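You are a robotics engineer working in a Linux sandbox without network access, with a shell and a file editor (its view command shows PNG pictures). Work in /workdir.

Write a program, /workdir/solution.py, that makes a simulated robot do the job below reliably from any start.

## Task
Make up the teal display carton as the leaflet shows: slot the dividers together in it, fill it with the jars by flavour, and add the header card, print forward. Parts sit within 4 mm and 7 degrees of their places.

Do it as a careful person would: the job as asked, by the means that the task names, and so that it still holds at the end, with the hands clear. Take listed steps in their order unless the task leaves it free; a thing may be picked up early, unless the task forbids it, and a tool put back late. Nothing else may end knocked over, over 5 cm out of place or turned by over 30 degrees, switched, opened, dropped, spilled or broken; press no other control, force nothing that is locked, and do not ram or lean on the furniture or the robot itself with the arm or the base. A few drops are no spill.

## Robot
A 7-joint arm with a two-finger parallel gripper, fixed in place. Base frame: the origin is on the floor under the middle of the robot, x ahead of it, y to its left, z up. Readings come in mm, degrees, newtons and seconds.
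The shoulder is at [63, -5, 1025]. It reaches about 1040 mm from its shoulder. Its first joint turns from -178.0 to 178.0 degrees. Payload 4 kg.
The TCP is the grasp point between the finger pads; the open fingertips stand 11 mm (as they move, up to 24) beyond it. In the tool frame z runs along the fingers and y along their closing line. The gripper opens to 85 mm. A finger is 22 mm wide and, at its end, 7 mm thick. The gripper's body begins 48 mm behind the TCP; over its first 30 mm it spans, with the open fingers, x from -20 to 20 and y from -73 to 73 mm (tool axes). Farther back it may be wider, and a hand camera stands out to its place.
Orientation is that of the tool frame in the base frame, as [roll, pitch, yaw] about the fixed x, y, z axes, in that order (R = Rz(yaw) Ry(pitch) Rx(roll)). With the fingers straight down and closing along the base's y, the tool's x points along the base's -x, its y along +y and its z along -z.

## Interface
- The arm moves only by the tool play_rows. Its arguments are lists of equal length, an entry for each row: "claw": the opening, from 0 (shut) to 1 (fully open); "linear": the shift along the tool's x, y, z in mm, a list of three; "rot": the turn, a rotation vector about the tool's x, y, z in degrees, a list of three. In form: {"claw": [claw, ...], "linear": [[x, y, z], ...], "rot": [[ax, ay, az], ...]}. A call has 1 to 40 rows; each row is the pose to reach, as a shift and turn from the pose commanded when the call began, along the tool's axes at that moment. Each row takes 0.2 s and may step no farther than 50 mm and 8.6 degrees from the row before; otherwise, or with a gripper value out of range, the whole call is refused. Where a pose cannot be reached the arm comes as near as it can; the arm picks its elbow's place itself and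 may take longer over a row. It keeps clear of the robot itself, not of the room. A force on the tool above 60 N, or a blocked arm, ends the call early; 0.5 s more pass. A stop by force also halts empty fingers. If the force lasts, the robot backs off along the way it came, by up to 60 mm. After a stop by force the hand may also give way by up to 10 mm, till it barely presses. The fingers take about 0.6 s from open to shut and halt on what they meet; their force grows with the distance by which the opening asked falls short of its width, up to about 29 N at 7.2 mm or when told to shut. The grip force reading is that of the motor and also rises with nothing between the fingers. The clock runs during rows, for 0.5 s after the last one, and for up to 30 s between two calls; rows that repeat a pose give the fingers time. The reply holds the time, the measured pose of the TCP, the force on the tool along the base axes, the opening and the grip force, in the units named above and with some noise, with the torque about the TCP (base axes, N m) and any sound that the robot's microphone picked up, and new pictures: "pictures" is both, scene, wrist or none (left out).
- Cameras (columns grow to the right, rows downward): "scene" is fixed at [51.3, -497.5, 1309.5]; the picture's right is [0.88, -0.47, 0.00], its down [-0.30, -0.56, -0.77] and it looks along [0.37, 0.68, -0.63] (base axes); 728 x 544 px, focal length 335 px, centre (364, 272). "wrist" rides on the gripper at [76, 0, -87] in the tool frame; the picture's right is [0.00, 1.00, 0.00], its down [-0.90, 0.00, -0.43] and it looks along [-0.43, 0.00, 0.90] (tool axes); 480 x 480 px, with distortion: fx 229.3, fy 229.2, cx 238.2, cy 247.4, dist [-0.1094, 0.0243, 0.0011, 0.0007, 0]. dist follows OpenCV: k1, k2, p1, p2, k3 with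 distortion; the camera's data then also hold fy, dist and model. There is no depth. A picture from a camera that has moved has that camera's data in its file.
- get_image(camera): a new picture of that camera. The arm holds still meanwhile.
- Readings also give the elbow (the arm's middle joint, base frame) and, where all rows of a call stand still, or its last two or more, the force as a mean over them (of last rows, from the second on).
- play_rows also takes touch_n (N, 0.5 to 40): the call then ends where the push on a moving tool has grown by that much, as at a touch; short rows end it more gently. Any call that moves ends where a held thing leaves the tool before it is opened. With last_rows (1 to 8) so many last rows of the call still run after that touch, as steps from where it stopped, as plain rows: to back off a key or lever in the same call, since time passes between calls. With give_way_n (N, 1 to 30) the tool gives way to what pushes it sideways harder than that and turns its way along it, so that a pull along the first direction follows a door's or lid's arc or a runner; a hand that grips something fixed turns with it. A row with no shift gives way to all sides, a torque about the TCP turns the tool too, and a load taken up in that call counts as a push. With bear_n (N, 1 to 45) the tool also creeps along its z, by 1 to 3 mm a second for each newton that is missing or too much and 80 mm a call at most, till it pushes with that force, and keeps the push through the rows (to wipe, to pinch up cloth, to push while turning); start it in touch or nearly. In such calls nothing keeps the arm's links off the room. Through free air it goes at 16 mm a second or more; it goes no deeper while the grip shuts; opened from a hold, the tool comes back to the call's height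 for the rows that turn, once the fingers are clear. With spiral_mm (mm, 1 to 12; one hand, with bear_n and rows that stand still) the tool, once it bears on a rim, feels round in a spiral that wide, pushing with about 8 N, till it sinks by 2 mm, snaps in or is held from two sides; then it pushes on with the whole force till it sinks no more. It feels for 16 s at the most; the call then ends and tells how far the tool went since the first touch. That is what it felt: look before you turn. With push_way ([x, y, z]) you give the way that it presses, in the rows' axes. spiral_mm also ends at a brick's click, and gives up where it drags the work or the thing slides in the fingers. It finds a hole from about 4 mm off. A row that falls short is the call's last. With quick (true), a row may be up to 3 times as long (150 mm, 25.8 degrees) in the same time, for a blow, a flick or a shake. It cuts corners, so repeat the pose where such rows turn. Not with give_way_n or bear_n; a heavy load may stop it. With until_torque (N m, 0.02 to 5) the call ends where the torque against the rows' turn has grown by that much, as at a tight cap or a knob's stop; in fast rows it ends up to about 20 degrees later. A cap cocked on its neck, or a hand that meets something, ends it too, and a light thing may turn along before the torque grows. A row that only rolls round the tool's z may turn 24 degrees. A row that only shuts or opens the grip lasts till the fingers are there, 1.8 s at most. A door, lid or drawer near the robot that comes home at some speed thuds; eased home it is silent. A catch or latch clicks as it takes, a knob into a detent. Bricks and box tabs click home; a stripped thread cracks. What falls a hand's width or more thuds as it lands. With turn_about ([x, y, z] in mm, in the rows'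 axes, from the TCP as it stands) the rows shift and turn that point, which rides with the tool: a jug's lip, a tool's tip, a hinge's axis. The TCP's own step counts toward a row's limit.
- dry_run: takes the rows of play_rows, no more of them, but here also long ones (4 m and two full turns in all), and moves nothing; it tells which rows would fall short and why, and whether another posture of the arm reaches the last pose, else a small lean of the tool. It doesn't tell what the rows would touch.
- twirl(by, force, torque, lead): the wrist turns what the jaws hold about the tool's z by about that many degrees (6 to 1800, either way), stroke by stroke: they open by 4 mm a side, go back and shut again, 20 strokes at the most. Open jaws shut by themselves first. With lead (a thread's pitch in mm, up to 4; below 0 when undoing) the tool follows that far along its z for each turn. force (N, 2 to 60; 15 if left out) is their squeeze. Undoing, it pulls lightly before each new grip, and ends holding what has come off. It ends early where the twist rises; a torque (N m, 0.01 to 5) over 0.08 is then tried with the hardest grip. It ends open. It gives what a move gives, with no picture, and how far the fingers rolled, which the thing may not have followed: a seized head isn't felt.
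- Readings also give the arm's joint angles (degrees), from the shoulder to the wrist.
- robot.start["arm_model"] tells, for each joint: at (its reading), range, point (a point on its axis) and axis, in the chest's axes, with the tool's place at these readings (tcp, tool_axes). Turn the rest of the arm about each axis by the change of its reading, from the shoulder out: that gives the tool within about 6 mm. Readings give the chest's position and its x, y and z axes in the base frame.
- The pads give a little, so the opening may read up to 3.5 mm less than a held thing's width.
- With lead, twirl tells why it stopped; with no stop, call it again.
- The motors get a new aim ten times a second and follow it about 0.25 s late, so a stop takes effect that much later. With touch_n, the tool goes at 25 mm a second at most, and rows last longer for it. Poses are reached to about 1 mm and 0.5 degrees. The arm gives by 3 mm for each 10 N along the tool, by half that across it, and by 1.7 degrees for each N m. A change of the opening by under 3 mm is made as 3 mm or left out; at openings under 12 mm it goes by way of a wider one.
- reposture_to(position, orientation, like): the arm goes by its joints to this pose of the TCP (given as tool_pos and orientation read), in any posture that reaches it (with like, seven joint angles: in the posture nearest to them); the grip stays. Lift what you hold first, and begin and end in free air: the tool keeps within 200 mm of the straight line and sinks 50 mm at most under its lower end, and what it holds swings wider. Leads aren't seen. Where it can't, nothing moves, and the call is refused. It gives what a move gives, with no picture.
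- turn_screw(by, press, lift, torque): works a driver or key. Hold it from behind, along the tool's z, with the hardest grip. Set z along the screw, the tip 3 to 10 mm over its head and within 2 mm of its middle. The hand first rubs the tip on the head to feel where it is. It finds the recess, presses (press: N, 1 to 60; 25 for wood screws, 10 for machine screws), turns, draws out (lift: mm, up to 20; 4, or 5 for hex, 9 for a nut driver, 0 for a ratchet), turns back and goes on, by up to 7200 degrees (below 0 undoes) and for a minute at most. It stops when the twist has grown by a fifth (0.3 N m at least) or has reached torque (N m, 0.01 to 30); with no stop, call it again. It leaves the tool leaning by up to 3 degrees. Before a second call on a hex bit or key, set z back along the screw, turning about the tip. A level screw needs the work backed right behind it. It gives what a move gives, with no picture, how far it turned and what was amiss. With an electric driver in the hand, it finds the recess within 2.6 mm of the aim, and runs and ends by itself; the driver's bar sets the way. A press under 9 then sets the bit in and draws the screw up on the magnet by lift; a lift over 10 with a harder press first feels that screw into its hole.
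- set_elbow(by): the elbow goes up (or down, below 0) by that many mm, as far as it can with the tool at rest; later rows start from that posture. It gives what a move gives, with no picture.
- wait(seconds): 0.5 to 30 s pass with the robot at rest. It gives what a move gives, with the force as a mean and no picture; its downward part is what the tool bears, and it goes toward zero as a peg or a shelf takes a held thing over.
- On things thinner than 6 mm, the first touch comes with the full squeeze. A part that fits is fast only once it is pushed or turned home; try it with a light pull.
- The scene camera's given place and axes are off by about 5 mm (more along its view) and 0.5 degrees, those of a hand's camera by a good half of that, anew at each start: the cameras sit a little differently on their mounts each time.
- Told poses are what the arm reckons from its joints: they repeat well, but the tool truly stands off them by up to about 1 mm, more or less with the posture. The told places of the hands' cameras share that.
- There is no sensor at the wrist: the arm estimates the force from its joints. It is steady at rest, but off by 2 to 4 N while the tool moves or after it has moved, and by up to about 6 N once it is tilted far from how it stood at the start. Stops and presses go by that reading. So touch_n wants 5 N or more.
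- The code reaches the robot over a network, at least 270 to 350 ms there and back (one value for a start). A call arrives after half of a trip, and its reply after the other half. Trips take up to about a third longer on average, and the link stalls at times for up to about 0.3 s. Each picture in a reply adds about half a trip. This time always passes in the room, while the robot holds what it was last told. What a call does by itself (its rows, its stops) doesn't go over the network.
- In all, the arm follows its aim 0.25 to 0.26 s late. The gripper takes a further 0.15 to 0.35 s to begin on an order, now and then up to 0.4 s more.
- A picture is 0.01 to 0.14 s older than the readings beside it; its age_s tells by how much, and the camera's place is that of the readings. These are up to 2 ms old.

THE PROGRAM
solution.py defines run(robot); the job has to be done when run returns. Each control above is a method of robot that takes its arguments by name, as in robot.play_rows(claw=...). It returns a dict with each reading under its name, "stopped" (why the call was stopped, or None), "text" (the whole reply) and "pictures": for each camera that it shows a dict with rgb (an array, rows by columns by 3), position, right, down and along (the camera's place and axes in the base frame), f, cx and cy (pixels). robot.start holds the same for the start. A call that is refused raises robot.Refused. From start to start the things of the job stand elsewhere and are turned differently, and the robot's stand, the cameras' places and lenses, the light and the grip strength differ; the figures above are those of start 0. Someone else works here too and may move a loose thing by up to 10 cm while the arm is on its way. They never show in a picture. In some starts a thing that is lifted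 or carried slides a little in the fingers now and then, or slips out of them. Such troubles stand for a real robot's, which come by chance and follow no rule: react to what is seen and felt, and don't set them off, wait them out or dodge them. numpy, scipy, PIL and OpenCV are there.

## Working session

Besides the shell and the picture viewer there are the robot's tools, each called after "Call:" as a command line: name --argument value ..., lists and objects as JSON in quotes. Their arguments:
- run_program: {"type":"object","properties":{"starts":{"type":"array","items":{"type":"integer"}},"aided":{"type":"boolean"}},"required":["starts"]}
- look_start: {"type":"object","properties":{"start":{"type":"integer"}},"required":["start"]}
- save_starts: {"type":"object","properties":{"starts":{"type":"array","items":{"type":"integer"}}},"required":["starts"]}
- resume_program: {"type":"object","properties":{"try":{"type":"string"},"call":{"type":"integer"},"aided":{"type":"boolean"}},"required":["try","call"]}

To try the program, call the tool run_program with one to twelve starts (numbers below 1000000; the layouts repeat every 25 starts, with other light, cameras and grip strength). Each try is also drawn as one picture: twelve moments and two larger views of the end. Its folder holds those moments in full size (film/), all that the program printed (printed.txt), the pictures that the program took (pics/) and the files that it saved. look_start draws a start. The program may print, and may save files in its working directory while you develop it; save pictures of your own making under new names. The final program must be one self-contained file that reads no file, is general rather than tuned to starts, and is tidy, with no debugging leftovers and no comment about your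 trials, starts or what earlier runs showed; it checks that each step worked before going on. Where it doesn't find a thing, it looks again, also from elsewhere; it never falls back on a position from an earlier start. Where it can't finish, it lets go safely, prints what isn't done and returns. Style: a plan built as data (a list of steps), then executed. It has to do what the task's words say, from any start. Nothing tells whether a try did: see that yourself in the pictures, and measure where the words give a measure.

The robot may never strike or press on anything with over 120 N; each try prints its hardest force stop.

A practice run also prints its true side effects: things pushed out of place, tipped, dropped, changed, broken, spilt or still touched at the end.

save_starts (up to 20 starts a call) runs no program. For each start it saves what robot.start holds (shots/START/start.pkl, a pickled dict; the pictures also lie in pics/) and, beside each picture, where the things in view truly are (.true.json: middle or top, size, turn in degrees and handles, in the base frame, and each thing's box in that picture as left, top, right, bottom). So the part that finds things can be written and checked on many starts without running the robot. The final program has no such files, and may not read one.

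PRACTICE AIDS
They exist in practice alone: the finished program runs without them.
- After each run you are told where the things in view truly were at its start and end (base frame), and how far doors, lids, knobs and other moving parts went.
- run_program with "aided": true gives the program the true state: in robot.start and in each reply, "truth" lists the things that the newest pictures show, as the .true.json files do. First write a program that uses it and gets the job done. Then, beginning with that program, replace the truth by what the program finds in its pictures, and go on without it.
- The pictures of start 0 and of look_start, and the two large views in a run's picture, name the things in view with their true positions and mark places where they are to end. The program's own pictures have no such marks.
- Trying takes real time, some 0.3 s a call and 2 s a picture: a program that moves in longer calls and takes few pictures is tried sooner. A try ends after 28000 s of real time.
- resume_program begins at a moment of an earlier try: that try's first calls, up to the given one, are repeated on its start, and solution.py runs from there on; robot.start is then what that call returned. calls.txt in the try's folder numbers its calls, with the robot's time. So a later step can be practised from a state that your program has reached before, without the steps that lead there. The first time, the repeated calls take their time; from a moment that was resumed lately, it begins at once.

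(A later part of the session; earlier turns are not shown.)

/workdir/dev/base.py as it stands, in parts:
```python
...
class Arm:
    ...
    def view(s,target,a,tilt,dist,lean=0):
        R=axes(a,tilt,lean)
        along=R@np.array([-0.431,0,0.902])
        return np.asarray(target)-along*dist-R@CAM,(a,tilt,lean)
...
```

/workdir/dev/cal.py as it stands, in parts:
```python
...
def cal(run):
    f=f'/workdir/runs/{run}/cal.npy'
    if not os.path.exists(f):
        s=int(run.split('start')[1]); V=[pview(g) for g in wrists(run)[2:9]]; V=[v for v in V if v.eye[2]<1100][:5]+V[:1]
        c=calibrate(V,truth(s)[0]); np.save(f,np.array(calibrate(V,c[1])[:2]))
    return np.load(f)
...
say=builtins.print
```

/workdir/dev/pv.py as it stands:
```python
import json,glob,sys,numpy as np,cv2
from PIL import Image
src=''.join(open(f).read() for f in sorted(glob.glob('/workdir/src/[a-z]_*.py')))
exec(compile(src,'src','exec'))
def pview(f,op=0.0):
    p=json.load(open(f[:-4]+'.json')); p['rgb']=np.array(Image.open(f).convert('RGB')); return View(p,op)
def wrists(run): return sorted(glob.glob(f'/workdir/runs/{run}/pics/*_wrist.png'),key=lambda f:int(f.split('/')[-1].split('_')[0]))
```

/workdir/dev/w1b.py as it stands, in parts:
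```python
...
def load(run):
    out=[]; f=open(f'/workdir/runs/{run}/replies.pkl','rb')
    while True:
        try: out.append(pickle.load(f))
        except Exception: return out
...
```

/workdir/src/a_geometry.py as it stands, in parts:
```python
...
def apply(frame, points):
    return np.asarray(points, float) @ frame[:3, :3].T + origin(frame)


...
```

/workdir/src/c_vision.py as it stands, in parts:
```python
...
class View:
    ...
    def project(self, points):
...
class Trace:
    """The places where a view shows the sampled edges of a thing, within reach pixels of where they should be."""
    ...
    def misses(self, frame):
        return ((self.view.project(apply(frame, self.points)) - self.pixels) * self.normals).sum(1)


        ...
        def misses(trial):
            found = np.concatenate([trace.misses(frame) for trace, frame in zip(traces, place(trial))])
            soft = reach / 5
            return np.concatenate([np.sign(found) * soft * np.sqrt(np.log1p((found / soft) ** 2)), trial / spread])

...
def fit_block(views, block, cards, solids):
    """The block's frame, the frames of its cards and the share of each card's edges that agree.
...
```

```bash
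cd /workdir && cat src/f_looking.py src/z_debug.py build.py dev/cal.py dev/cap.py dev/y7.py dev/y8.py dev/replay.py dev/ed.py
```

```text
# ------------------------------------------------------------------ looking

# Wide views, as: turn from the carton's azimuth, distance short of the carton, tilt of the hand.
LOOKOUTS = ((0, 170, 35), (30, 170, 35), (-3, 290, 4), (-22, 170, 35), (-30, 300, 6),
            (25, 260, 8), (42, 110, 35), (18, 60, 40), (-14, 60, 35))
# Close views of the carton, as: turn of the hand from its azimuth, slant of the line of sight.
CARTON_VIEWS = ((70, 18), (70, -12), (0, -8), (-70, -12), (-70, 18))


class Scout:
    """Takes the hand about the bench and keeps track of the things on it."""

    def __init__(self, robot):
        self.robot, self.arm, self.bench = robot, Arm(robot), Bench()
        self.held = None            # the part in the fingers, with its frame in the hand's
        self.cast = 0.0             # how far the light shifts the hues of the lids
        self.drift = np.zeros(3)    # how far the work has shifted the carton

    def route(self, goal):
        arm = self.arm
        points = [hand_points(max(arm.opening, arm.claw))]
        if self.held:
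            points += [outline(self.held), outline(self.held) - SAG * arm.aim[2, :3]]
        return plan_route(arm, goal, np.vstack(points), self.bench, 30 if self.held else 42)

    def withdraw(self):
        """Takes the empty hand high up and the arm back to its ready posture."""
        arm = self.arm
        arm.play(self.route(arm.within_reach(raised(arm.aim, max(self.bench.table + 330 - origin(arm.aim)[2], 0)))))
        arm.face(arm.azimuth(origin(arm.aim)))

    def travel(self, goal, look=False):
        arm = self.arm
        if not self.held and arm.contorted():
            self.withdraw()
        elif not self.held:
            arm.raise_elbow()
        arrived = arm.play(self.route(goal), look)
        self.check_hold()
        if not arrived:
            raise Setback("the hand did not get where it should")
        return arm.view

    def check_hold(self):
        arm = self.arm
        if self.held and (arm.opening < max(self.held.size[1] - 10, 1.0) or "left the tool" in str(arm.reply["stopped"])):
            name, self.held = self.held.name, None
            raise Setback(f"the {name} has slipped out of the fingers")

    def in_the_way(self, without=None):
        """The solids that may hide something from the hand's camera."""
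        tall = [solid for solid in self.bench.parts(without) if solid.size[2] > CARTON[2]]
        return tall + ([self.held.solid(self.arm.hand)] if self.held else [])

    def lookout(self, near, turn, short, tilt):
        arm = self.arm
        azimuth, distance = arm.azimuth(near) + turn, np.linalg.norm((near - arm.shoulder)[:2])
        place = arm.shoulder * (1, 1, 0) + heading(azimuth) * max(distance - short, 320) + Z * (self.bench.table + 350)
        return self.travel(arm.within_reach(pose(place, azimuth, tilt)), look=True)

    def inspect(self, target, yaws, slants, distance):
        """A close view of a target from the easiest of the given directions; earlier ones are preferred."""
        arm, solids, points = self.arm, self.bench.solids(), hand_points(self.arm.claw)
        hands = [arm.within_reach(arm.viewpoint(target, yaw, slant, distance + more))
                 for more in (0, 40, 90) for slant in slants for yaw in yaws]
        costs = [arm.strain(hand) + crowding(clearance(apply(hand, points), solids), 8) + 4 * k / len(hands)
                 for k, hand in enumerate(hands)]
        return self.travel(hands[int(np.argmin(costs))], look=True)

    def spot_carton(self):
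        """Roughly where the carton is, from the fixed camera or else from a look round."""
        near = spot_carton(View(self.robot.get_image(camera="scene")["pictures"]["scene"]))
        for azimuth in (0, -50, -100, 50, 100, 150):
            if near is None:
                self.arm.face(azimuth)
                near = spot_carton(self.lookout(self.arm.shoulder + heading(azimuth) * 600, 0, 170, 35))
        if near is None:
            raise Setback("the carton is not in sight")
        return near

    def note_carton(self, view, near):
        """Finds the carton in a view, turned as nearly as it can be as before.  Tells whether it did."""
        bench = self.bench
        found = search_carton(view, near * (1, 1, 0), bench.table)
        rise, least = (5.0, 0.4) if bench.carton is None else (0.01, 0.5)
        if found is not None and bench.carton is not None:
            found = found @ pose(yaw=90 * round((yaw_of(bench.carton) - yaw_of(found)) / 90))
        fit = max((fit_carton(view, guess, [part.solid(guess) for part in bench.contents if part.size[2] > CARTON[2]], rise=rise)
                   for guess in (bench.carton, found) if guess is not None), default=Fit(0))
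        dbg('note_carton', fit.frame, fit.share)  #dbg
        if fit.share > least:
            bench.carton = fit.frame
        return fit.share > least

    def relocate_carton(self, near):
        """Finds the carton in a wide view, which it returns."""
        for lookout in LOOKOUTS:
            if self.note_carton(self.lookout(near, *lookout), near):
                return self.arm.view
        raise Setback("the carton is not in sight")

    def measure_carton(self):
        """Finds the empty carton and its front, and how the hand's camera sits on its mount."""
        arm, bench = self.arm, self.bench
        near = self.spot_carton() if bench.carton is None else origin(bench.carton)
        arm.face(arm.azimuth(near))
        arm.claw = 0.0
        views = [self.relocate_carton(near)]
        rim = apply(bench.carton, Z * CARTON[2])
        for turn, slant in CARTON_VIEWS:
            hand = arm.viewpoint(rim, arm.azimuth(rim) + turn, slant, 255)
            views.append(self.travel(arm.within_reach(hand), look=True))
        carton = calibrate(views, bench.carton)[1]
        carton, lead = face_carton(views[1:], calibrate(views, carton)[1])
        correction, carton, agreed = calibrate(views, carton)
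        dbg('calibrated', origin(correction), turn_of(correction), carton, lead, agreed)  #dbg
        if lead < 0.2 or agreed[1:].min() < 0.5:
            raise Setback("the views of the carton disagree")
        arm.correction, bench.carton = correction, carton

    def note_block(self, views):
        """Finds the block where it was, or else anywhere near the carton.  Tells whether it did."""
        bench, fits = self.bench, [Fit(0)]
        yaws = np.arange(0, 360, 3) if bench.block is None else yaw_of(bench.block) + np.arange(-60, 61, 3)
        for guess in (bench.block, *search_block(views, origin(bench.carton), bench.table, bench.stock, yaws)):
            if guess is not None:
                nearest_first = sorted(views, key=lambda view: np.linalg.norm(view.eye - origin(guess)))
                block, _, agreed = fit_block(nearest_first, guess, bench.stock, [])
                fits.append(Fit(agreed.mean(), block))
        dbg('note_block', max(fits).frame, *[fit.share for fit in fits])  #dbg
        if max(fits).share > 0.4:
            bench.block = max(fits).frame
        return max(fits).share > 0.4

    def note_jars(self, views):
        """Notes the upright jars that the views show and that are still to be packed."""
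        bench = self.bench
        filled = [part.solid(bench.carton) for part in bench.contents if part.kind in COLUMNS]
        lids = [(place, hue) for score, place, hue, saturation
                in search_lids(views, origin(bench.carton), 600, bench.table + JAR[2])
                if score > 0.43 and saturation > 0.12 and flavour_of(hue)]
        self.cast = colour_cast([hue for _, hue in lids]) if lids else self.cast
        lids = [(place, flavour_of(hue - self.cast)) for place, hue in lids if clearance(place[None], filled) > 0]
        dbg('note_jars', self.cast, *[f'{str(f)[0]} {p[:2].round()}' for p, f in lids])  #dbg
        bench.jars, bench.strays = [], []
        for place, flavour in lids:
            if flavour in bench.missing():
                jar = Part(flavour, pose(place - Z * JAR[2]))
                (bench.strays if bench.on_carton(jar) else bench.jars).append(jar)

    def note_strays(self, views):
        """Searches the views for the missing jars in any attitude."""
        bench = self.bench
        for flavour in bench.missing():
            fit = JarSearch(views, LID_HUES[flavour] + self.cast).best(origin(bench.carton), 520, bench.table, bench.solids())
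            dbg('note_strays', flavour, fit.share, fit.frame @ pose(Z * 42))  #dbg
            if fit.share > (0.4 if len(views) < len(LOOKOUTS) else 0.3):
                bench.strays.append(Part(flavour, fit.frame))

    def survey(self):
        """Looks over the bench, from one place after another, until all the things are found."""
        bench = self.bench
        self.arm.claw = 0.0
        views, block_seen = [self.relocate_carton(origin(bench.carton))], not bench.stock
        for lookout in LOOKOUTS[1:]:
            views.append(self.lookout(origin(bench.carton), *lookout))
            if len(views) >= 3:
                block_seen = block_seen or self.note_block(views)
                self.note_jars(views)
                if len(views) >= 5:
                    self.note_strays(views)
                if block_seen and not bench.missing():
                    bench.spots = bench.spots or [jar.seat for jar in bench.jars]
                    return
        raise Setback("some jars are not in sight" if block_seen else "the cards are not in sight")

    def sight_stray(self, jar):
        """Brings a stray jar's frame up to date from two close views."""
        arm, bench = self.arm, self.bench
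        arm.claw = 0.0
        views = [self.inspect(jar.middle, arm.azimuth(jar.middle) + side * np.array([70, 45, 20]), (20, 8), 240) for side in (1, -1)]
        fit = JarSearch(views, LID_HUES[jar.kind] + self.cast).best(jar.middle, 40, bench.table, bench.solids(jar))
        dbg('sight_stray', fit.share, fit.frame @ pose(Z * 42))  #dbg
        if fit.share < 0.42:
            raise Setback(f"the fallen {jar.name} is not where it was")
        jar.seat = fit.frame

    def sight_carton(self, pushed=0 * X):
        """The carton's frame, brought up to date from the latest picture.  It is expected where it was pushed."""
        bench, expected = self.bench, pose(pushed) @ self.bench.carton
        view, solids = self.arm.view, self.in_the_way()
        fits = [fit_carton(view, expected @ pose(shift), solids) for shift in (0 * X, 7 * X, -7 * X, 7 * Y, -7 * Y)]
        fit = max(fits + [fit_carton(view, expected, solids, (2.5, 2))], key=lambda fit: fit.share - gap(fit.frame, expected)[0] / 100)
        dbg('sight_carton', fit.frame, 'moved', inverse(expected) @ fit.frame, fit.share)  #dbg
        if fit.share < (0.35 if gap(fit.frame, expected)[0] < 2.5 else 0.5):
            raise Setback("the carton is not where it was")
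        self.drift += origin(fit.frame) - origin(bench.carton)
        bench.carton = fit.frame
        return fit.frame

    def sight_block(self, views, card):
        """Brings the block and its cards up to date from close views of one of them."""
        bench = self.bench
        block, seats, agreed = fit_block(views, bench.block, bench.stock, replace(bench, block=None).solids())
        dbg('sight_block', block, 'moved', inverse(bench.block) @ block, agreed, np.array([s[0, 3] for s in seats]), np.array([angles(s)[2] for s in seats]))  #dbg
        if agreed.mean() < 0.45 or agreed[bench.stock.index(card)] < 0.3:
            raise Setback(f"the {card.name} is not where it was")
        bench.block = block
        for part, seat, share in zip(bench.stock, seats, agreed):
            if share > 0.45:
                part.seat = seat

    def lid_shift(self, view, jar, holder):
        """How far a close view shows a standing jar's lid from where it should be; None if it is not there."""
        top = apply(holder @ jar.seat, Z * JAR[2])
        lids = [place for _, place, hue, saturation in search_lids([view], top, 60, top[2])
                if np.linalg.norm(place - top) < 10 and (saturation < 0.4 or abs(hue - self.cast - LID_HUES[jar.kind]) < 14)]
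        seen, agreed = fit_lid(view, lids[0]) if lids else (top, 0.0)
        dbg('lid_shift', jar.kind, seen - top, agreed)  #dbg
        return (seen - top) * (1, 1, 0) if agreed > 0.5 else None

    def shown_packed(self, part):
        """Whether the latest picture shows a part in its place in the carton."""
        view, carton = self.arm.view, self.bench.carton
        if part.kind in COLUMNS:
            shift = self.lid_shift(view, part, carton)
            return shift is not None and np.linalg.norm(shift) < 5
        if part.kind == "header":
            dbg('print_share', print_share(view, carton @ part.seat))  #dbg
            return print_share(view, carton @ part.seat) > 0.2
        return fit_card(view, part.solid(carton), self.in_the_way()).share > 0.4

    def not_packed(self, parts):
        """Those of the parts that no view from above, of up to three, shows in their places in the carton."""
        arm, bench = self.arm, self.bench
        arm.claw = 0.0
        middle = apply(bench.carton, Z * CARTON[2])
        for turns, slants in (((0, 45, -45), (0, -8)), ((80, 55), (-4, 6)), ((-80, -55), (6, -4))):
            if parts and self.note_carton(self.inspect(middle, arm.azimuth(middle) + np.array(turns), slants, 280), middle):
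                parts = [part for part in parts if not self.shown_packed(part)]
        return parts

    def check_display(self):
        """Checks the jars and the header; the dividers, checked as they went in, are hidden between the jars."""
        amiss = self.not_packed([part for part in self.bench.contents if part.size[2] > CARTON[2]])
        if amiss:
            raise Setback("not seen in its place: " + ", ".join(part.name for part in amiss))



import pickle, time, traceback, builtins
np.set_printoptions(suppress=True, precision=2, linewidth=250)
_LOG = [None]
def _fmt(x):
    if isinstance(x, np.ndarray) and x.shape == (4, 4):
        return '<' + ' '.join(f'{v:.1f}' for v in origin(x)) + '|' + ' '.join(f'{v:.1f}' for v in angles(x)) + '>'
    if isinstance(x, np.ndarray) and x.ndim == 1:
        return '[' + ' '.join(f'{v:.2f}'.rstrip('0').rstrip('.') for v in x) + ']'
    if isinstance(x, (float, np.floating)):
        return f'{x:.2f}'
    return str(x)
def dbg(*a):
    if _LOG[0]: builtins.print(*map(_fmt, a), file=_LOG[0])
def print(*a, **k):
    dbg('PRINT', *a); builtins.print(*a, **k)
class Recorder:
    def __init__(s, robot):
        s._r = robot; s.start = robot.start; s.Refused = robot.Refused; s.n = 0; s.seen = {}; s.last = robot.start; s.drops = 0; s.rng = np.random.default_rng(int(time.time() * 1000) + int(robot.start['tool_pos'][0] * 1000) % 9973)
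        s.replay = type(robot).__name__ == 'Replay'
        if not s.replay:
            _LOG[0] = open('log.txt', 'w', buffering=1)
            s.f = open('replies.pkl', 'wb'); s.save('start', {}, robot.start)
        s.truth(robot.start)
    def save(s, name, kw, r):
        if s.replay: return
        r = dict(r)
        r['pictures'] = {c: dict(p, rgb=cv2.imencode('.png', np.asarray(p['rgb']))[1]) for c, p in (r.get('pictures') or {}).items()}
        pickle.dump((name, kw, r), s.f); s.f.flush()
    def truth(s, r):
        t = r.get('truth') or []
        if isinstance(t, dict): t = t.get('things', [])
        for x in t:
            key = (x['name'], tuple(x.get('centre', ())), x.get('yaw'), x.get('tilt'))
            if key not in s.seen and any(w in x['name'] for w in ('jar', 'strip', 'header', 'carton')):
                s.seen[key] = 1; dbg('      TRUE', *key)
    def inject(s, kw):
        n = len(kw['claw']); op = s.last['opening']
        p = DROP['jar'] if 45 < op < 53 else DROP['card'] if 1 < op < 5 else 0
        if kw['claw'][0] == 0 and 'touch_n' not in kw and n > 10 and s.drops < DROP['most'] and s.rng.random() < p:
            k = int(s.rng.integers(*DROP['rows'](n))); m = min(n, k + 7); s.drops += 1
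            dbg('INJECT', k, n)
            r = dict(s._r.play_rows(claw=[0] * k + [(op + 14) / 85] * (m - k), linear=kw['linear'][:m], rot=kw['rot'][:m], pictures='wrist'))
            r['stopped'] = 'the held thing left the tool'
            return r
        return s._r.play_rows(**kw)
    def __getattr__(s, name):
        f = getattr(s._r, name)
        def call(**kw):
            r = s.inject(kw) if name == 'play_rows' and not s.replay else f(**kw)
            s.last = r if 'opening' in r else s.last; s.n += 1; s.save(name, kw, r)
            if 'tool_pos' in r:
                dbg(f'  #{s.n}', name[:5], len(kw.get('claw', ())), 'T' * ('touch_n' in kw) + 'P' * bool(r.get('pictures')), f"t{r['time']:.0f}", np.array(r['tool_pos']), 'F', np.array(r['wrist_force']), 'op', r['opening'],
                    'q', np.round(r['joint angles']), (r['stopped'] or '')[:70], r.get('sound') or '')
            else:
                dbg(f'  #{s.n}', name, 'P')
            s.truth(r)
            return r
        return call
import glob,sys,re
final='final' in sys.argv
src=''.join(open(f).read() for f in sorted(glob.glob('/workdir/src/[a-y]_*.py')))
if final: src=''.join(l for l in src.splitlines(True) if not l.rstrip().endswith('#dbg'))
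else:
    src+=open('/workdir/src/z_debug.py').read()
    src+="DROP = dict(jar=0, card=0, most=6, rows=lambda n: (3, n - 4))\n"+''.join(f'DROP.update({a})\n' for a in sys.argv[1:])
compile(src,'solution.py','exec')
open('/workdir/solution.py','w').write(src.rstrip()+'\n'); print(len(src.splitlines()),'lines')
exec(open('/workdir/dev/y1.py').read().split('def one(')[0])
import os
def cal(run):
    f=f'/workdir/runs/{run}/cal.npy'
    if not os.path.exists(f):
        s=int(run.split('start')[1]); V=[pview(g) for g in wrists(run)[2:9]]; V=[v for v in V if v.eye[2]<1100][:5]+V[:1]
        c=calibrate(V,truth(s)[0]); np.save(f,np.array(calibrate(V,c[1])[:2]))
    return np.load(f)
def cview(f,op=0.0):
    v=pview(f,op); v.frame=v.told@cal(f.split('/')[-3])[0]; return v
def jars(s):
    t=json.load(open(f'/workdir/shots/{s%25}/pics/000_scene.true.json'))['things']
    return [(x['name'].split()[0],np.array(x['centre'][:2]+[824.])) for x in t if 'jar' in x['name']]
def crop(v,P,n=80,sc=2): return cv2.resize(cv2.getRectSubPix(v.rgb.astype(np.uint8),(n,n),tuple(map(float,v.project(P)))),None,fx=sc,fy=sc,interpolation=cv2.INTER_CUBIC)
def sheet(ims,cols=9):
    h,w=ims[0].shape[:2]; M=np.zeros((h*-(-len(ims)//cols),w*min(cols,len(ims)),3),np.uint8)
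    for k,t in enumerate(ims): M[k//cols*h:k//cols*h+h,k%cols*w:k%cols*w+w]=t
    Image.fromarray(M).save('/tmp/m.png')
say=builtins.print
import sys,glob,types,pickle,copy,numpy as np,cv2,os
import rec
from multiprocessing import Pool
cv2.setNumThreads(1)
class Done(BaseException): pass
class Replay:
    class Refused(Exception): pass
    def __init__(s,run): s.R=rec.load(run); s.start=rec.dec(s.R[0][2]); s.n=0; s.truth=[]
    def __getattr__(s,name):
        def call(**kw):
            if s.n+1>=len(s.R): raise Done
            s.n+=1
            if s.R[s.n][0]!=name: print('DIVERGED at',s.n); raise Done
            r=rec.dec(s.R[s.n][2]); t=r.get('truth') or []
            s.truth=t.get('things',[]) if isinstance(t,dict) else t
            return r
        return call
def one(run):
    if os.path.exists(f'sets/{run}.pkl'): return
    m=types.ModuleType('sol'); sys.modules['sol']=m
    exec(compile(open(f'/workdir/runs/{run}/solution.py').read(),'sol','exec'),m.__dict__); m.print=lambda *a:None
    R=Replay(run); out=[]
    V=lambda v: dict(vars(v),rgb=cv2.imencode('.png',v.rgb.astype(np.uint8))[1]); S=lambda ss:[dict(vars(x)) for x in ss]
    def hook(name,f):
        old=getattr(m.Scout,name)
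        def new(s,*a): out.append((name,run,R.n,R.truth,*f(s,*a))); return old(s,*a)
        setattr(m.Scout,name,new)
    hook('sight_carton',lambda s,p=np.zeros(3):(V(s.arm.view),m.pose(p)@s.bench.carton,S(s.in_the_way())))
    hook('sight_block',lambda s,vs,c:([V(v) for v in vs],s.bench.block,S(s.bench.stock),s.bench.stock.index(c),S(m.replace(s.bench,block=None).solids())))
    hook('lid_shift',lambda s,v,j,h:(V(v),j.kind,h@j.seat,s.cast))
    try: m.run(R)
    except Done: pass
    pickle.dump(out,open(f'sets/{run}.pkl','wb'))
if __name__=='__main__':
    with Pool() as p: p.map(one,[d.split('/')[-1] for a in sys.argv[1:] for d in sorted(glob.glob(f'/workdir/runs/{a}*'))],1)
exec(open('/workdir/dev/cal.py').read())
def lid_colour(views, top, sidew, off, clipw):
    found=[]
    for view in views:
        sight = unit(view.eye - top)
        for points, weight, warming in ((heading(np.arange(0, 360, 30)) * 13, 1.0, 0),
                                        (heading(bearing(sight) + np.linspace(-45, 45, 12)) * LID_RADIUS - 7 * Z, sidew * ramp(sight[2], 0.98, 0.93), off)):
            pixels = view.project(top + points)
            hue, saturation, value = hsv(view.colours(pixels))
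            found.append((hue + warming*ramp(value,1,0.7), saturation * view.shows(pixels) * (weight > 0) * (value > 0.15), weight * (clipw + ramp(value, 0.99, 0.93))))
    hue, saturation, trust = np.hstack(found)
    weights = saturation ** 2 * trust + 1e-9
    return np.average(hue, weights=weights), weights.sum()/12, np.sort(saturation)[-8]
VAR=[(0.1,8,0.03),(0.2,8,0.03),(0.2,8,0.01),(0.4,8,0.03),(0.2,6,0.03),(0.4,10,0.03)]
def one(a):
    s,fs=a; out=[]; run=fs[0].split('/')[-3]
    for gain in (1,1.3,1.6):
        views=[cview(f) for f in fs[:3]+wrists(run)[3:8]]
        for v in views: v.rgb=np.minimum(v.rgb*gain,255)
        for n,P in jars(s):
            k=list(LID_HUES).index(n)
            out.append((s,gain,k,0,*np.ravel([lid_colour(views[:3],P,*v) for v in VAR])))
            for w in views[3:]:
                if w.shows(w.project(P+heading(np.arange(0,360,45))*25)).all() and unit(w.eye-P)[2]>0.75: out.append((s,gain,k,1,*np.ravel([lid_colour([w],P,*v) for v in VAR])))
    return out
if __name__=='__main__':
    D=surveys()
    with Pool() as p: A=np.array(sum(p.map(one,D.items()),[]))
    np.save('/tmp/h2.npy',A)
    for j,v in enumerate(VAR):
      for g in (1,1.3,1.6):
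        M=A[(A[:,1]==g)&(A[:,3]==0)&(A[:,6+3*j]>0)]; h=M[:,4+3*j]
        gaps=[h[(M[:,0]==s)&(M[:,2]==1)].min()-h[(M[:,0]==s)&(M[:,2]==0)].max() for s in D]
        say(v,g,*[np.percentile(h[M[:,2]==k],q).round() for k,q in ((0,[0,50,98,100]),(1,[0,2,50,100]),(2,[0,50,100]))],'gap',np.percentile(gaps,[0,3,10,50]).round(1),'sat',np.percentile(M[:,6+3*j],[0,1]))
exec(open('/workdir/dev/cal.py').read())
def one(a):
    s,fs=a; run=fs[0].split('/')[-3]; c=cal(run)[1]; out=[]
    for v in map(cview,wrists(run)[8:8+len(fs)+2]):
        eye=apply(inverse(c),v.eye)
        for k,(n,t,h,l) in enumerate(((X,Y,93,88),(-X,Y,93,88),(Y,X,92,89),(-Y,X,92,89))):
            o=eye@n-h
            for j,(z,ch) in enumerate(((54,OFF_TEAL),(54,DARKER),(0,OFF_TEAL),(0,(1,-0.5,-0.5)))):
                if (o>0)!=(j>0): continue
                T=Trace(v,c,edge(n*h-t*l+Z*z,n*h+t*l+Z*z,n,ch,24),2.5); m=T.misses(c)
                if T.expected>10: out.append((j,k,o,(abs(m)<0.9).sum()/T.expected,np.median(m) if len(m)>3 else np.nan))
    return out
if __name__=='__main__':
    with Pool() as p: A=np.array(sum(p.map(one,surveys().items()),[]))
    for j in range(4):
        for lo,hi in ((-999,0),(0,12),(12,60),(60,999)):
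            M=A[(A[:,0]==j)&(A[:,2]>lo)&(A[:,2]<=hi)]
            if len(M): say(j,lo,len(M),np.percentile(M[:,3],[0,5,25,50]),np.nanpercentile(M[:,4],[0,5,50,95,100]))
from lib import *
import lib, rec
class Done(BaseException): pass
class Replay:
    class Refused(Exception): pass
    def __init__(s,run,stop=10**9):
        s.R=rec.load(run); s.start=rec.dec(s.R[0][2]); s.n=0; s.stop=stop
    def __getattr__(s,name):
        def call(**kw):
            if s.n>=s.stop or s.n+1>=len(s.R): raise Done
            s.n+=1
            if s.R[s.n][0]!=name: print('DIVERGED at',s.n,name,s.R[s.n][0]); raise Done
            return rec.dec(s.R[s.n][2])
        return call
def upto(run,n,own=True,log=False):
    """the Packer of the run's own program, just before call n+1"""
    d=(glob.glob(f'/workdir/runs/{run}') or glob.glob(f'/workdir/runs/{run}*'))[0]
    import types
    m=types.ModuleType('sol'); sys.modules['sol']=m
    exec(compile(open(d+'/solution.py' if own else '/workdir/solution.py').read(),'sol','exec'),m.__dict__)
    box=[]; old=m.Packer.__init__
    def init(s,r): box.append(s); old(s,r)
    m.Packer.__init__=init
    if log: m._LOG[0]=sys.stdout
    try: m.run(Replay(run,n))
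    except Done: pass
    return box[0]
def overlay(view,solids,box=None,sc=3,pts=()):
    x0,y0,x1,y1=box or (0,0,view.rgb.shape[1],view.rgb.shape[0])
    im=cv2.resize(view.rgb[y0:y1,x0:x1,::-1].astype(np.uint8),None,fx=sc,fy=sc,interpolation=cv2.INTER_CUBIC)
    def dot(P,c):
        for p in (view.project(P)-(x0,y0)+0.5)*sc-0.5:
            if 0<=p[0]<im.shape[1]-1 and 0<=p[1]<im.shape[0]-1: im[int(round(p[1])),int(round(p[0]))]=c
    for s in solids:
        w,d,h=s.size
        P=np.vstack([heading(np.arange(0,360,2.))*w/2+Z*z for z in (0,h)]) if s.rounding else box_points((-w/2,-d/2,0),(w/2,d/2,h),0.7)
        dot(apply(s.frame,P),(255,0,255))
    for P in pts: dot(P,(0,255,255))
    return im
def save(*ims,cols=9):
    h=max(t.shape[0] for t in ims); w=max(t.shape[1] for t in ims); cols=min(cols,len(ims)); M=np.zeros((h*-(-len(ims)//cols),w*cols,3),np.uint8)
    for k,t in enumerate(ims): M[k//cols*h:k//cols*h+t.shape[0],k%cols*w:k%cols*w+t.shape[1]]=t
    cv2.imwrite('/workdir/dev/m.png',M)
def sub(f,a,b,n=1):
    import glob
    f=glob.glob(f'/workdir/src/{f}_*.py')[0]
    s=open(f).read(); assert s.count(a)>=1,(f,a)
    if n==1: assert s.count(a)==1,(f,a,s.count(a))
    open(f,'w').write(s.replace(a,b))
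def between(f,a,b,new):
    import glob
    f=glob.glob(f'/workdir/src/{f}_*.py')[0]
    s=open(f).read(); i=s.index(a); j=s.index(b,i+1) if b else len(s)
    open(f,'w').write(s[:i]+new+s[j:])
```

```bash
cd /workdir && cat src/g_packing.py; cat dev/sum.sh dev/log.sh; ps aux | grep cap.py | head
```

```text
# ------------------------------------------------------------------ packing

@dataclass
class Slot:
    """How a card is fed into a slot, one corner after the other."""
    depth: float
    span: float     # between the two corners
    sway: float     # each corner sways sideways so far as it advances, until it catches
    entry: tuple    # the first corner advances between two places, given as (along, height, skew of the card),
    push: float     # and is then pushed so far against its end of the slot, to make room for the second
    snag: float     # a corner that is pushed up with this force has stayed on the rim
    flat: tuple     # a place beside the slot that bears the whole card

    def frame(self, along, first, second):
        """The card's frame from the slot's mouth, with each corner given as (across, height)."""
        (across, height), (yaw, cant) = np.add(first, second) / 2, np.degrees(np.subtract(second, first) / self.span)
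        return pose((along, across, height), yaw, cant)

    def swaying(self, start, end, swings):
        count = 8 * swings + 1 if self.sway else 5
        return list(zip(self.sway * np.sin(np.arange(count) * np.pi / 4), np.linspace(start, end, count)))

    def first_corner(self):
        (lead, height, skew), end = self.entry
        path = ([(0, (lead, z, skew)) for z in np.arange(6, height, -3)] + self.swaying(*self.entry, 8)
                + [(0, place) for place in np.linspace(end, (-self.push, -6, 0), 8)])
        return [self.frame(x, (y, z), (y + aside, z + 11)) for y, (x, z, aside) in path]

    def second_corner(self, along):
        """It sinks slowly, for a corner that presses on the rim drags the light carton along as it sways."""
        sinking = self.swaying((along, 3), (along - self.push / 5, -2.7), 22)
        return ([self.frame(x, (0, -6), (y, z)) for y, (x, z) in sinking]
                + [self.frame(along, (0, z), (0, z)) for z in (-6, -7.5, -9)])


SLOTS = {"brown": Slot(ENTRY, 174, 1.7, ((8.5, -7, 22), (-2, -7, 22)), 5, 3.3, (0, -4.5, 0)),
         "white": Slot(ENTRY, 164, 0.0, ((4, 2.5, 0), (4, -5, 0)), 3, 3.3, (9, 8, 0)),
         "header": Slot(ENTRY, 160, 3.2, ((6, 2.5, 0), (6, -3.5, 0)), 3, 5.0, (0, -4, 0))}
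BLOCK_SLOT = Slot(BLOCK[2] - BLOCK_FLOOR, BLOCK[0], 3.2, ((0, 2.5, 0), (0, -3.5, 0)), 0, 6.0, (0, 6, 0))
ATTEMPTS = 7


class Packer(Scout):
    """Carries out the steps of the plan."""

    def __init__(self, robot):
        super().__init__(robot)
        self.taken = None           # the part that was picked up and is not yet set down, as it stood before
        self.jams = 0               # how often it has failed to go in
        self.block_drawn = False

    # Gripping and letting go.

    def rise(self, height, look=False):
        self.arm.move(self.arm.within_reach(raised(self.arm.aim, height)), step=10, look=look)
        self.check_hold()

    def height_over(self, hand):
        return origin(self.arm.hand)[2] - origin(hand)[2]

    def grasp(self, hand, part):
        """Comes down on a part from above and shuts the fingers on it."""
        arm, width, opening = self.arm, part.size[1], self.arm.claw
        if not arm.lower(hand):
            self.rise(50)
            raise Setback(f"the fingers met something on their way to the {part.name}")
        arm.grip(0.0)
        dbg('grasp', part.name, arm.opening)  #dbg
        if not max(width - 5, 1.0) < arm.opening < width + 2.5:
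            self.let_go(opening)
            raise Setback(f"the fingers did not shut on the {part.name}")

    def let_go(self, opening, look=False):
        self.arm.grip(opening)
        self.held = None
        self.rise(90 if look else 50, look)

    def leave_packed(self, goal, opening):
        """Lets go of a part in the carton and makes sure that it is in its place."""
        self.let_go(opening, look=True)
        self.bench.contents.append(goal)
        if not self.shown_packed(goal) and self.not_packed([goal]):
            self.bench.contents.remove(goal)
            raise Setback(f"the {goal.name} is not in its place")
        self.taken = None

    def put_back(self):
        """Sets the held part down in the block or on the table."""
        arm, bench, part = self.arm, self.bench, self.taken
        if part.kind in CARDS:
            self.stow_card(SPARE_SLOTS if part.kind == "header" else [upright(part.seat)])
            return
        hand = part.seat @ inverse(self.held.seat)
        self.travel(raised(hand, JAR[2] + HOVER))
        arm.lower(raised(hand, -5), force=6)
        self.check_hold()
        self.let_go(JAR_OPENING)
        (bench.jars if part.seat[2, 2] > 0.99 else bench.strays).append(part)
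        self.taken = None

    # Cards.

    def card_view(self, card):
        self.arm.claw = CARD_OPENING
        top = apply(self.bench.block @ card.seat, Z * (card.size[2] - 15))
        return self.inspect(top, yaw_of(self.bench.block) + np.array([90, 120, 60]), (22, 14), 230)

    def grasp_card(self, card, holder, seats, solids):
        """Measures a card in the block and grips it in a way that also suits one of the seats of a holder."""
        arm, bench = self.arm, self.bench
        side = self.card_view(card)
        self.sight_block([side], card)
        grip = card_placing(arm, holder, seats, card_grips(arm, bench, card), solids)
        if grip.hand is None:
            raise Setback(f"the {card.name} is out of reach")
        above = card.size[2] + 38 - origin(grip.hand)[2]
        self.sight_block([side, self.travel(raised(bench.block @ card.seat @ grip.hand, above), look=True)], card)
        self.grasp(bench.block @ card.seat @ grip.hand, card)
        return grip

    def pick_card(self, kind, holder, seats):
        """Draws a card out of the block."""
        arm, bench, card = self.arm, self.bench, self.bench.card(kind)
        grip = self.grasp_card(card, holder, seats, bench.solids(card))
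        hand = inverse(bench.block @ card.seat) @ arm.hand
        self.held = Part(kind, inverse(pose(origin(hand) * (1, 0, 1), angles(grip.hand)[0], angles(hand)[1])))
        self.taken, self.jams = card, 0
        bench.stock.remove(card)
        straight = bench.block @ upright(card.seat) @ grip.hand
        arm.play(arm.line(arm.aim, straight, 4) + arm.line(straight, raised(straight, 2 * BLOCK_SLOT.depth), 8))
        self.check_hold()

    def bring_card(self, holder, seats, slot):
        """Carries the held card over the handiest of a holder's seats, which it returns, and takes a picture."""
        grip = card_placing(self.arm, holder, seats, [Grip(0, inverse(self.held.seat))], self.bench.solids())
        if grip.hand is None:
            raise Setback(f"the place for the {self.held.name} is out of reach")
        self.travel(raised(holder @ grip.seat @ grip.hand, slot.depth + HOVER + SAG), look=True)
        dbg('HELD', self.held.kind, self.arm.hand @ self.held.seat @ pose(Z * self.held.size[2] / 2))  #dbg
        return grip.seat

    def square_card(self, seat, slot, force=11):
        """Presses the held card's edge down beside a slot, which squares it and tells how far it has slid in the fingers."""
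        hand = raised(seat, slot.depth) @ pose(slot.flat) @ inverse(self.held.seat)
        self.arm.lower(raised(hand, -10), step=2, force=force)
        self.check_hold()
        slid = self.height_over(hand)
        dbg('squared', slid)  #dbg
        self.rise(10 - min(slid, 0), look=True)
        if slid < -4:
            self.jams += 1
            raise Jam(f"the {self.held.name} sits askew in the fingers")
        self.held.seat = self.held.seat @ pose(-Z * slid)
        if self.held.kind != "header":
            fit = fit_card(self.arm.view, self.held.solid(self.arm.hand))
            self.held.seat = self.held.seat @ (fit.frame if fit.share > 0.7 else pose())

    def feed(self, seat, slot, frames, unloaded, look=False):
        """Takes the held card through frames at a slot's mouth.  Tells whether it went freely."""
        arm = self.arm
        path = [raised(seat, slot.depth) @ frame @ inverse(self.held.seat) for frame in frames]
        went = arm.play(arm.line(arm.aim, path[0], 3, 1) + path, look, touch_n=11)
        self.check_hold()
        dbg('fed', arm.push - unloaded)  #dbg
        return went and arm.push - unloaded < slot.snag + 0.5 * self.jams

    def slot_in(self, locate, slot):
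        """Feeds the held card into a slot.  Tells whether it went home.  locate gives the seat from the latest picture."""
        arm, unloaded = self.arm, self.arm.push
        if self.jams:
            slot = replace(slot, sway=max(slot.sway, 1.7) * (-1) ** self.jams, push=1.5 * slot.push)
        self.square_card(locate(), slot)
        seat = locate()
        if self.feed(seat, slot, slot.first_corner(), unloaded, look=True):
            seat = locate(-max(slot.push - 1.5, 0) * seat[:3, 0])
            along = origin(inverse(seat) @ arm.aim @ self.held.seat)[0]
            dbg('along', along)  #dbg
            if along < 2.2 and self.feed(seat, slot, slot.second_corner(min(along, -slot.push / 5)), unloaded):
                arm.feel(raised(seat @ inverse(self.held.seat), -3.5), force=10)
                self.check_hold()
        dbg('slot_in short', self.held.kind, self.height_over(seat @ inverse(self.held.seat)))  #dbg
        return -1.6 < self.height_over(seat @ inverse(self.held.seat)) < 3

    def back_out(self, seat, slot):
        self.jams += 1
        self.rise(slot.depth + HOVER - self.height_over(seat @ inverse(self.held.seat)))
        raise Jam(f"the {self.held.name} did not go in")

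    def wedged(self):
        """Whether the carton comes along when the held divider is lifted a little.  If so, it is set down again."""
        self.rise(15, look=True)
        view, carton = self.arm.view, self.bench.carton
        stayed, lifted = fit_carton(view, carton, self.in_the_way()), fit_carton(view, raised(carton, 11), self.in_the_way(), rise=4)
        dbg('wedged', stayed.share, lifted.share, origin(lifted.frame)[2] - self.bench.table)  #dbg
        if lifted < stayed or origin(lifted.frame)[2] < self.bench.table + 4:
            return False
        self.arm.feel(raised(self.arm.aim, -15))
        return True

    def press_home(self, seat):
        """Lets go of a divider that is wedged in the carton and presses its ends down with shut fingers."""
        arm, bench = self.arm, self.bench
        self.let_go(CARD_OPENING)
        arm.grip(0.0)
        for along in (-CELL, CELL, -CELL):
            hand = min((bench.carton @ seat @ pose((along, 0, ENTRY), yaw, tilt) @ pose(Z * fingertip(0))
                        for tilt in (0, 15, -15, 30, -30) for yaw in (0, 180)),
                       key=lambda hand: hand_cost(arm, hand, 60, hand_points(0), bench.solids(), -10))
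            self.travel(raised(hand, 60))
            arm.lower(raised(hand, -3), force=12)

    def add_card(self, goal):
        """A jam may turn a card in the fingers too far for the carton's narrow rim, so it is then squared on the block."""
        bench, slot = self.bench, SLOTS[goal.kind]
        if not self.held:
            self.pick_card(goal.kind, bench.carton, seats_of(goal))
        elif self.jams:
            seat = self.bring_card(bench.block, [upright(self.taken.seat)], BLOCK_SLOT)
            self.square_card(bench.block @ seat, BLOCK_SLOT, force=17)
        seat = self.bring_card(bench.carton, seats_of(goal), slot)
        if not self.slot_in(lambda *pushed: self.sight_carton(*pushed) @ seat, slot):
            if goal.kind == "header" or not self.wedged():
                self.back_out(bench.carton @ seat, slot)
            self.press_home(seat)
        self.leave_packed(goal, CARD_OPENING)

    def stow_card(self, slots):
        """Stands the held card in one of the block's slots."""
        bench, kind = self.bench, self.held.kind
        seat = self.bring_card(bench.block, slots, BLOCK_SLOT)
        if not self.slot_in(lambda *pushed: bench.block @ seat, BLOCK_SLOT):
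            self.back_out(bench.block @ seat, BLOCK_SLOT)
        self.let_go(CARD_OPENING)
        bench.stock.append(Part(kind, seat))
        self.taken = None

    def set_header_aside(self):
        """Moves the header to the front of the block: next to it the hand has no room over the last divider."""
        if not self.held:
            if origin(self.bench.card("header").seat)[1] < -BLOCK_PITCH / 2:
                return
            self.pick_card("header", self.bench.block, SPARE_SLOTS)
        self.stow_card(SPARE_SLOTS)

    def draw_block(self):
        """Where the header is out of reach, draws the block a little nearer by the divider in its middle."""
        arm, bench = self.arm, self.bench
        pull, turn = (0, 0) if self.block_drawn else block_draw(arm, bench)
        dbg('block_draw', pull, turn)  #dbg
        if not pull:
            return
        card, path = bench.card("white"), block_path(bench.block, pull, turn)
        grip = self.grasp_card(card, path[-1], [card.seat], [])
        self.block_drawn = True
        arm.play([block @ card.seat @ grip.hand for block in path], touch_n=12)
        block = arm.hand @ inverse(card.seat @ grip.hand)
        bench.block = pose((*origin(block)[:2], bench.table), yaw_of(block))
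        self.let_go(CARD_OPENING)

    def find_card(self, goal):
        """Looks for a card that has left the fingers: in the block, then in its place in the carton."""
        bench, lost = self.bench, self.taken
        view = self.card_view(lost)
        cards = [Part(lost.kind, slot) for slot in bench.empty_slots()]
        shares = [fit_block([view], bench.block, bench.stock + [card], [])[2][-1] for card in cards]
        dbg('find_card', np.array(shares))  #dbg
        if max(shares) > 0.6:
            bench.stock.append(cards[int(np.argmax(shares))])
        elif goal and not self.not_packed([goal]):
            bench.contents.append(goal)
        else:
            raise Setback(f"the {lost.name} has fallen where it cannot be picked up")

    # Jars.

    def grasp_jar(self, jar, hand, opening, holder=np.eye(4)):
        """Measures a standing jar from close by and grips it.  Returns its frame."""
        self.arm.claw = JAR_OPENING
        shift = self.lid_shift(self.travel(raised(holder @ jar.seat @ hand @ pose(-15 * X), 55), look=True), jar, holder)
        if shift is None:
            raise Setback(f"the {jar.name} is not where it was")
        if opening != JAR_OPENING:
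            self.arm.grip(opening)
        self.grasp(pose(shift) @ holder @ jar.seat @ hand, jar)
        return pose(shift) @ holder @ jar.seat

    def pick_jar(self, goal):
        arm, bench = self.arm, self.bench
        for opening in (JAR_OPENING, JAR_RELEASE):
            grips = {jar: jar_grip(arm, bench, jar, goal, opening) for jar in bench.jars if jar.kind == goal.kind}
            jar = min(grips, key=grips.get, default=None)
            if jar and np.isfinite(grips[jar].cost):
                jar.seat = self.grasp_jar(jar, grips[jar].hand, opening)
                self.held, self.taken = Part(jar.kind, inverse(grips[jar].hand)), jar
                bench.jars.remove(jar)
                return
        raise Setback(f"no {goal.name} is within reach")

    def right_jar(self, jar, rooms):
        """Takes a stray jar to a free spot, if the hand finds one of the given amounts of room.  Tells whether it did."""
        arm, bench = self.arm, self.bench
        self.sight_stray(jar)
        grip = next((grip for room in rooms if (grip := rescue_grip(arm, bench, jar, room)).hand is not None), None)
        dbg('rescue', *([grip.cost, grip.hand, jar.seat @ grip.hand, grip.seat, grip.seat @ grip.hand] if grip else []))  #dbg
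        if grip is None:
            return False
        arm.claw = STRAY_OPENING
        self.travel(raised(jar.seat @ grip.hand, JAR[2]))
        self.grasp(jar.seat @ grip.hand, jar)
        self.held, self.taken = Part(jar.kind, inverse(grip.hand)), Part(jar.kind, grip.seat)
        bench.strays.remove(jar)
        self.put_back()
        return True

    def right_jars(self, goal):
        """Rights the stray jars.  One that is hemmed in, and neither needed yet nor in the way, may wait for more room."""
        bench, waiting = self.bench, []
        for _ in range(ATTEMPTS):
            for jar in [jar for jar in bench.strays if jar not in waiting]:
                needed = jar.kind == goal.kind and all(other.kind != goal.kind for other in bench.jars)
                if not self.right_jar(jar, (1, -4, -10) if needed or bench.on_carton(jar) else (1,)):
                    waiting.append(jar)
        if any(map(bench.on_carton, bench.strays)):
            raise Setback("a jar lies on the carton where it cannot be gripped")

    def add_jar(self, goal):
        arm, bench = self.arm, self.bench
        if not self.held:
            self.right_jars(goal)
            self.pick_jar(goal)
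        hold = inverse(self.held.seat)
        hand = goal.seat @ pose(yaw=jar_placing(arm, bench, goal, hold)[1]) @ hold
        self.travel(raised(bench.carton @ hand, JAR[2] + HOVER), look=True)
        dbg('HELD', self.held.kind, self.arm.hand @ self.held.seat @ pose(Z * self.held.size[2] / 2))  #dbg
        arm.lower(raised(self.sight_carton() @ hand, -1.5))
        self.check_hold()
        short = self.height_over(bench.carton @ hand)
        dbg('jar short', short)  #dbg
        if short > HOVER:
            self.rise(JAR[2] + HOVER - short)
            self.put_back()
            raise Jam(f"the {goal.name} did not go in")
        self.leave_packed(goal, JAR_RELEASE)

    # The carton.

    def drag_carton(self, shift):
        """Slides the filled carton over the table by its middle jar."""
        arm, bench = self.arm, self.bench
        jar = min((part for part in bench.contents if part.kind in COLUMNS), key=lambda p: np.linalg.norm(origin(p.seat)))
        hold = jar_hold(6)
        yaw = best_heading(arm, bench.carton @ jar.seat, hold, np.arange(0, 360, 7.5), JAR_RELEASE, bench.solids(jar), -1)[1]
        self.grasp_jar(jar, pose(yaw=yaw) @ hold, JAR_RELEASE, bench.carton)
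        start = arm.hand
        arm.feel(pose(shift + 2 * unit(shift) + Z) @ arm.aim, force=20)
        moved = (origin(arm.hand) - origin(start)) * (1, 1, 0) - 2 * unit(shift)
        arm.move(pose(-2 * unit(shift) - Z) @ arm.aim)
        bench.carton, self.drift = pose(moved) @ bench.carton, self.drift + moved
        self.let_go(JAR_RELEASE)
        self.check_display()

    def draw_carton(self):
        shift = carton_draw(self.arm, self.bench)
        dbg('carton_draw', shift)  #dbg
        if shift.any():
            self.drag_carton(shift)

    def return_carton(self):
        dbg('drift', self.drift)  #dbg
        if np.linalg.norm(self.drift) > 30:
            self.drag_carton(-self.drift)

    # Steps.

    def take_stock(self, goal):
        """Finds out afresh where things are.  A part may have fallen right into its place."""
        bench = self.bench
        if self.held and self.held.kind in CARDS:
            self.relocate_carton(origin(bench.carton))
            return
        if self.held:
            self.put_back()
        self.withdraw()
        self.survey()
        if self.taken and self.taken.kind in CARDS:
            self.find_card(goal)
        self.taken = None
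        for jar in list(bench.strays):
            if goal and gap(jar.seat, bench.carton @ goal.seat)[0] < 10 and not self.not_packed([goal]):
                bench.strays.remove(jar)
                bench.contents.append(goal)

    def do(self, step):
        """Tries a step until it has worked.  Tells whether it has."""
        dbg('=====', step.text)  #dbg
        unsure = False
        for _ in range(ATTEMPTS):
            try:
                if unsure and self.bench.block is not None:
                    self.take_stock(step.part)
                if step.part not in self.bench.contents:
                    getattr(self, step.action)(*[step.part] if step.part else [])
                return True
            except (Setback, self.robot.Refused) as setback:
                print(f"Could not {step.text}: {setback}")
                unsure = not isinstance(setback, Jam)
        return False

    def lay_down(self):
        """Lets go of the held part as low as it can over the freest spot on the table."""
        arm, bench = self.arm, self.bench
        spot = origin(bench.free_spots()[0])
        with suppress(Setback):
            self.travel(arm.within_reach(pose(spot + Z * 270, arm.azimuth(spot))))
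        arm.lower(raised(arm.aim, bench.table + 30 - origin(arm.aim)[2]), force=6)
        self.let_go(JAR_RELEASE)

    def stand_down(self):
        """Sets down whatever is still held and takes the hand clear."""
        for set_down in (self.put_back, self.put_back, self.lay_down):
            with suppress(Setback, self.robot.Refused):
                if self.held:
                    set_down()
        self.rise(max(self.bench.table + 320 - origin(self.arm.aim)[2], 0))


def run(robot):
    robot = Recorder(robot)  #dbg
    packer = Packer(robot)
    undone = list(itertools.dropwhile(packer.do, PLAN))
    packer.stand_down()
    print("Not done: " + "; ".join(step.text for step in undone) if undone else "The display is made up.")

#!/bin/bash
cd /workdir/runs; for d in $1*; do echo -n "$d "; grep -E "^(along|slot_in|drift|carton_draw|INJECT)" $d/log.txt | sed -E 's/slot_in short (.)[a-z]*/\1/; s/along /a/; s/carton_draw/cd/' | tr '\n' ' '; echo; done
#!/bin/bash
# usage: log.sh run [from-pattern] [lines]
awk '/^      miss/{sub(/^      miss/," m"); printf "%s", $0; next}{printf "\n%s", $0}' /workdir/runs/$1/log.txt | sed -E 's/ divider strip| trial jar//; s/: the force on the tool changed by as much as was ask[a-z]*//; '"${Q:-s/ q \[[^]]*\]//}"'' | cut -c1-${W:-230} | sed -n "/${2:-=====}/,\$p" | head -${3:-400}
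agent    10667  0.0  0.0   4320  2692 ?        S    11:23   0:00 grep cap.py
```

```bash
cd /workdir/dev && cat y1.py lib.py; cat > sets.py <<'E'
exec(open('/workdir/dev/cal.py').read())
import pickle
def mk(cls,d):
    o=cls.__new__(cls); o.__dict__.update(d); return o
def mv(d):
    v=mk(View,d); v.rgb=cv2.imdecode(d['rgb'],1).astype(np.float32); return v
def cases(f,name): return [c for c in pickle.load(open(f,'rb')) if c[0]==name]
SETS=sorted(glob.glob('/workdir/dev/sets/*.pkl'))
def traced(view,frames_edges,box=None,sc=3,reach=2):
    x0,y0,x1,y1=box or (0,0,480,330)
    im=cv2.resize(view.rgb[y0:y1,x0:x1].astype(np.uint8),None,fx=sc,fy=sc,interpolation=cv2.INTER_CUBIC)
    for fr,E in frames_edges:
        for p in view.project(apply(fr,E[:,:3])): cv2.circle(im,tuple(np.int32(np.round((p-(x0,y0)+0.5)*sc-0.5))),1,(255,0,0),-1)
        T=Trace(view,fr,E,reach)
        for p in view.project(apply(fr,T.points))[abs(T.misses(fr))<0.9]: cv2.circle(im,tuple(np.int32(np.round((p-(x0,y0)+0.5)*sc-0.5))),1,(0,0,255),-1)
    return im
E
cat > z1.py <<'E'
exec(open('/workdir/dev/sets.py').read())
def one(f):
    out=[]
    for _,run,n,tr,vs,block,stock,k,solids in cases(f,'sight_block'):
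        vs=[mv(v) for v in vs]; stock=[mk(Part,p) for p in stock]; solids=[mk(Solid,s) for s in solids]
        b,seats,a=fit_block(vs,block,stock,solids)
        out.append(f'{run} {n} {len(vs)} {k} {a.round(2)} {a.mean():.2f}')
    return out
if __name__=='__main__':
    with Pool() as p:
        for o in p.map(one,SETS): say('\n'.join(x for x in o if float(x.split()[-1])<0.65))
E
time python3 z1.py
```

```text
exec(open('/workdir/dev/pv.py').read())
from multiprocessing import Pool
cv2.setNumThreads(1)
def truth(s):
    t=json.load(open(f'/workdir/shots/{s%25}/pics/000_scene.true.json'))['things']
    return pose(t[0]['centre'][:2]+[740],t[0]['yaw']), pose(t[2]['centre'][:2]+[740],t[2]['yaw'])
def surveys():
    D={}
    for d in sorted(glob.glob('/workdir/runs/0[1-9]*')):
        run=d.split('/')[-1]; s=int(run.split('start')[1]); fs=wrists(run)[8:17]; keep=[]
        if run<'013': continue
        for f in fs:
            if json.load(open(f[:-4]+'.json'))['position'][2]<1160: break
            keep.append(f)
        if len(keep)>=3: D[s]=keep
    return D
def one(a):
    s,fs=a; V=[pview(f) for f in fs]; carton,block=truth(s); b=Bench(); box=[]
    def srch(self,probes,yaws):
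        probes = [(np.float32(layer * weight / len(points)), points) for layer, points, weight in probes]
        t=f=-9; d=np.linalg.norm(self.points[...,:2]-origin(block)[:2],axis=-1)
        for yaw in yaws:
            right, back = heading(yaw), heading(yaw + 90)
            score = sum(self.shifted(layer, x * right + y * back) for layer, points in probes for x, y in points)
            dy=abs(wrap(yaw-yaw_of(block)))
            if dy<4: t=max(t,score[d<10].max())
            f=max(f,score[(d>50)|(dy>25)].max())
        box.append((t,f)); return 0,None,None
    Chart.search=srch
    for n in (3,len(V)): search_block(V[:n],origin(carton),740,b.stock,np.arange(0,360,3))
    return s,len(V),*np.round(box,2).ravel()
if __name__=='__main__':
    with Pool() as p: R=p.map(one,surveys().items())
    R.sort(key=lambda r:r[2]-r[3]); builtins.print(len(R))
    for r in R[:25]+R[-3:]: builtins.print(*r)
import glob,pickle,json,time,sys
for f in sorted(glob.glob('/workdir/src/[a-z]_*.py')): exec(compile(open(f).read(),f,'exec'))
np.set_printoptions(suppress=True,precision=2,linewidth=220)
def truth(s):
    t=json.load(open(f'/workdir/shots/{s%25}/pics/000_scene.true.json'))['things']
    carton=pose(t[0]['centre'][:2]+[740],t[0]['yaw']); block=pose(t[2]['centre'][:2]+[740],t[2]['yaw'])
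    return carton,block,[(x['name'].split()[0],np.array(x['centre'][:2]+[824.])) for x in t if 'jar' in x['name']]
def diff(a,b):
    d=inverse(a)@b; return np.r_[origin(d),yaw_of(d)]
def pk(f):
    d=pickle.load(open(f,'rb')); return View(d['pictures']['wrist'],d['last']['opening'])
027_start200 85 1 0 [1.   0.17] 0.59











033_start401 15 1 0 [0.32 0.32 0.5  0.61 0.18] 0.38
033_start401 21 1 0 [0.34 0.34 0.5  0.53 0.24] 0.39
033_start401 27 1 0 [0.32 0.32 0.5  0.53 0.18] 0.37
033_start401 33 1 0 [0.32 0.32 0.5  0.58 0.18] 0.38
033_start401 39 1 0 [0.32 0.39 0.53 0.58 0.12] 0.39
033_start401 45 1 0 [0.34 0.34 0.53 0.58 0.18] 0.39
033_start401 51 1 0 [0.32 0.42 0.5  0.58 0.24] 0.41



033_start513 13 1 0 [0.32 0.74 0.79 0.74 0.4 ] 0.60
033_start513 33 1 0 [0.29 0.89 0.74 0.42] 0.59
033_start513 39 1 0 [0.29 0.87 0.76 0.53] 0.61
033_start513 46 2 0 [0.48 0.88 0.78 0.43] 0.64
033_start513 64 1 0 [0.5  0.79 0.58] 0.62


real	0m42.271s
user	0m54.697s
sys	0m0.644s
```

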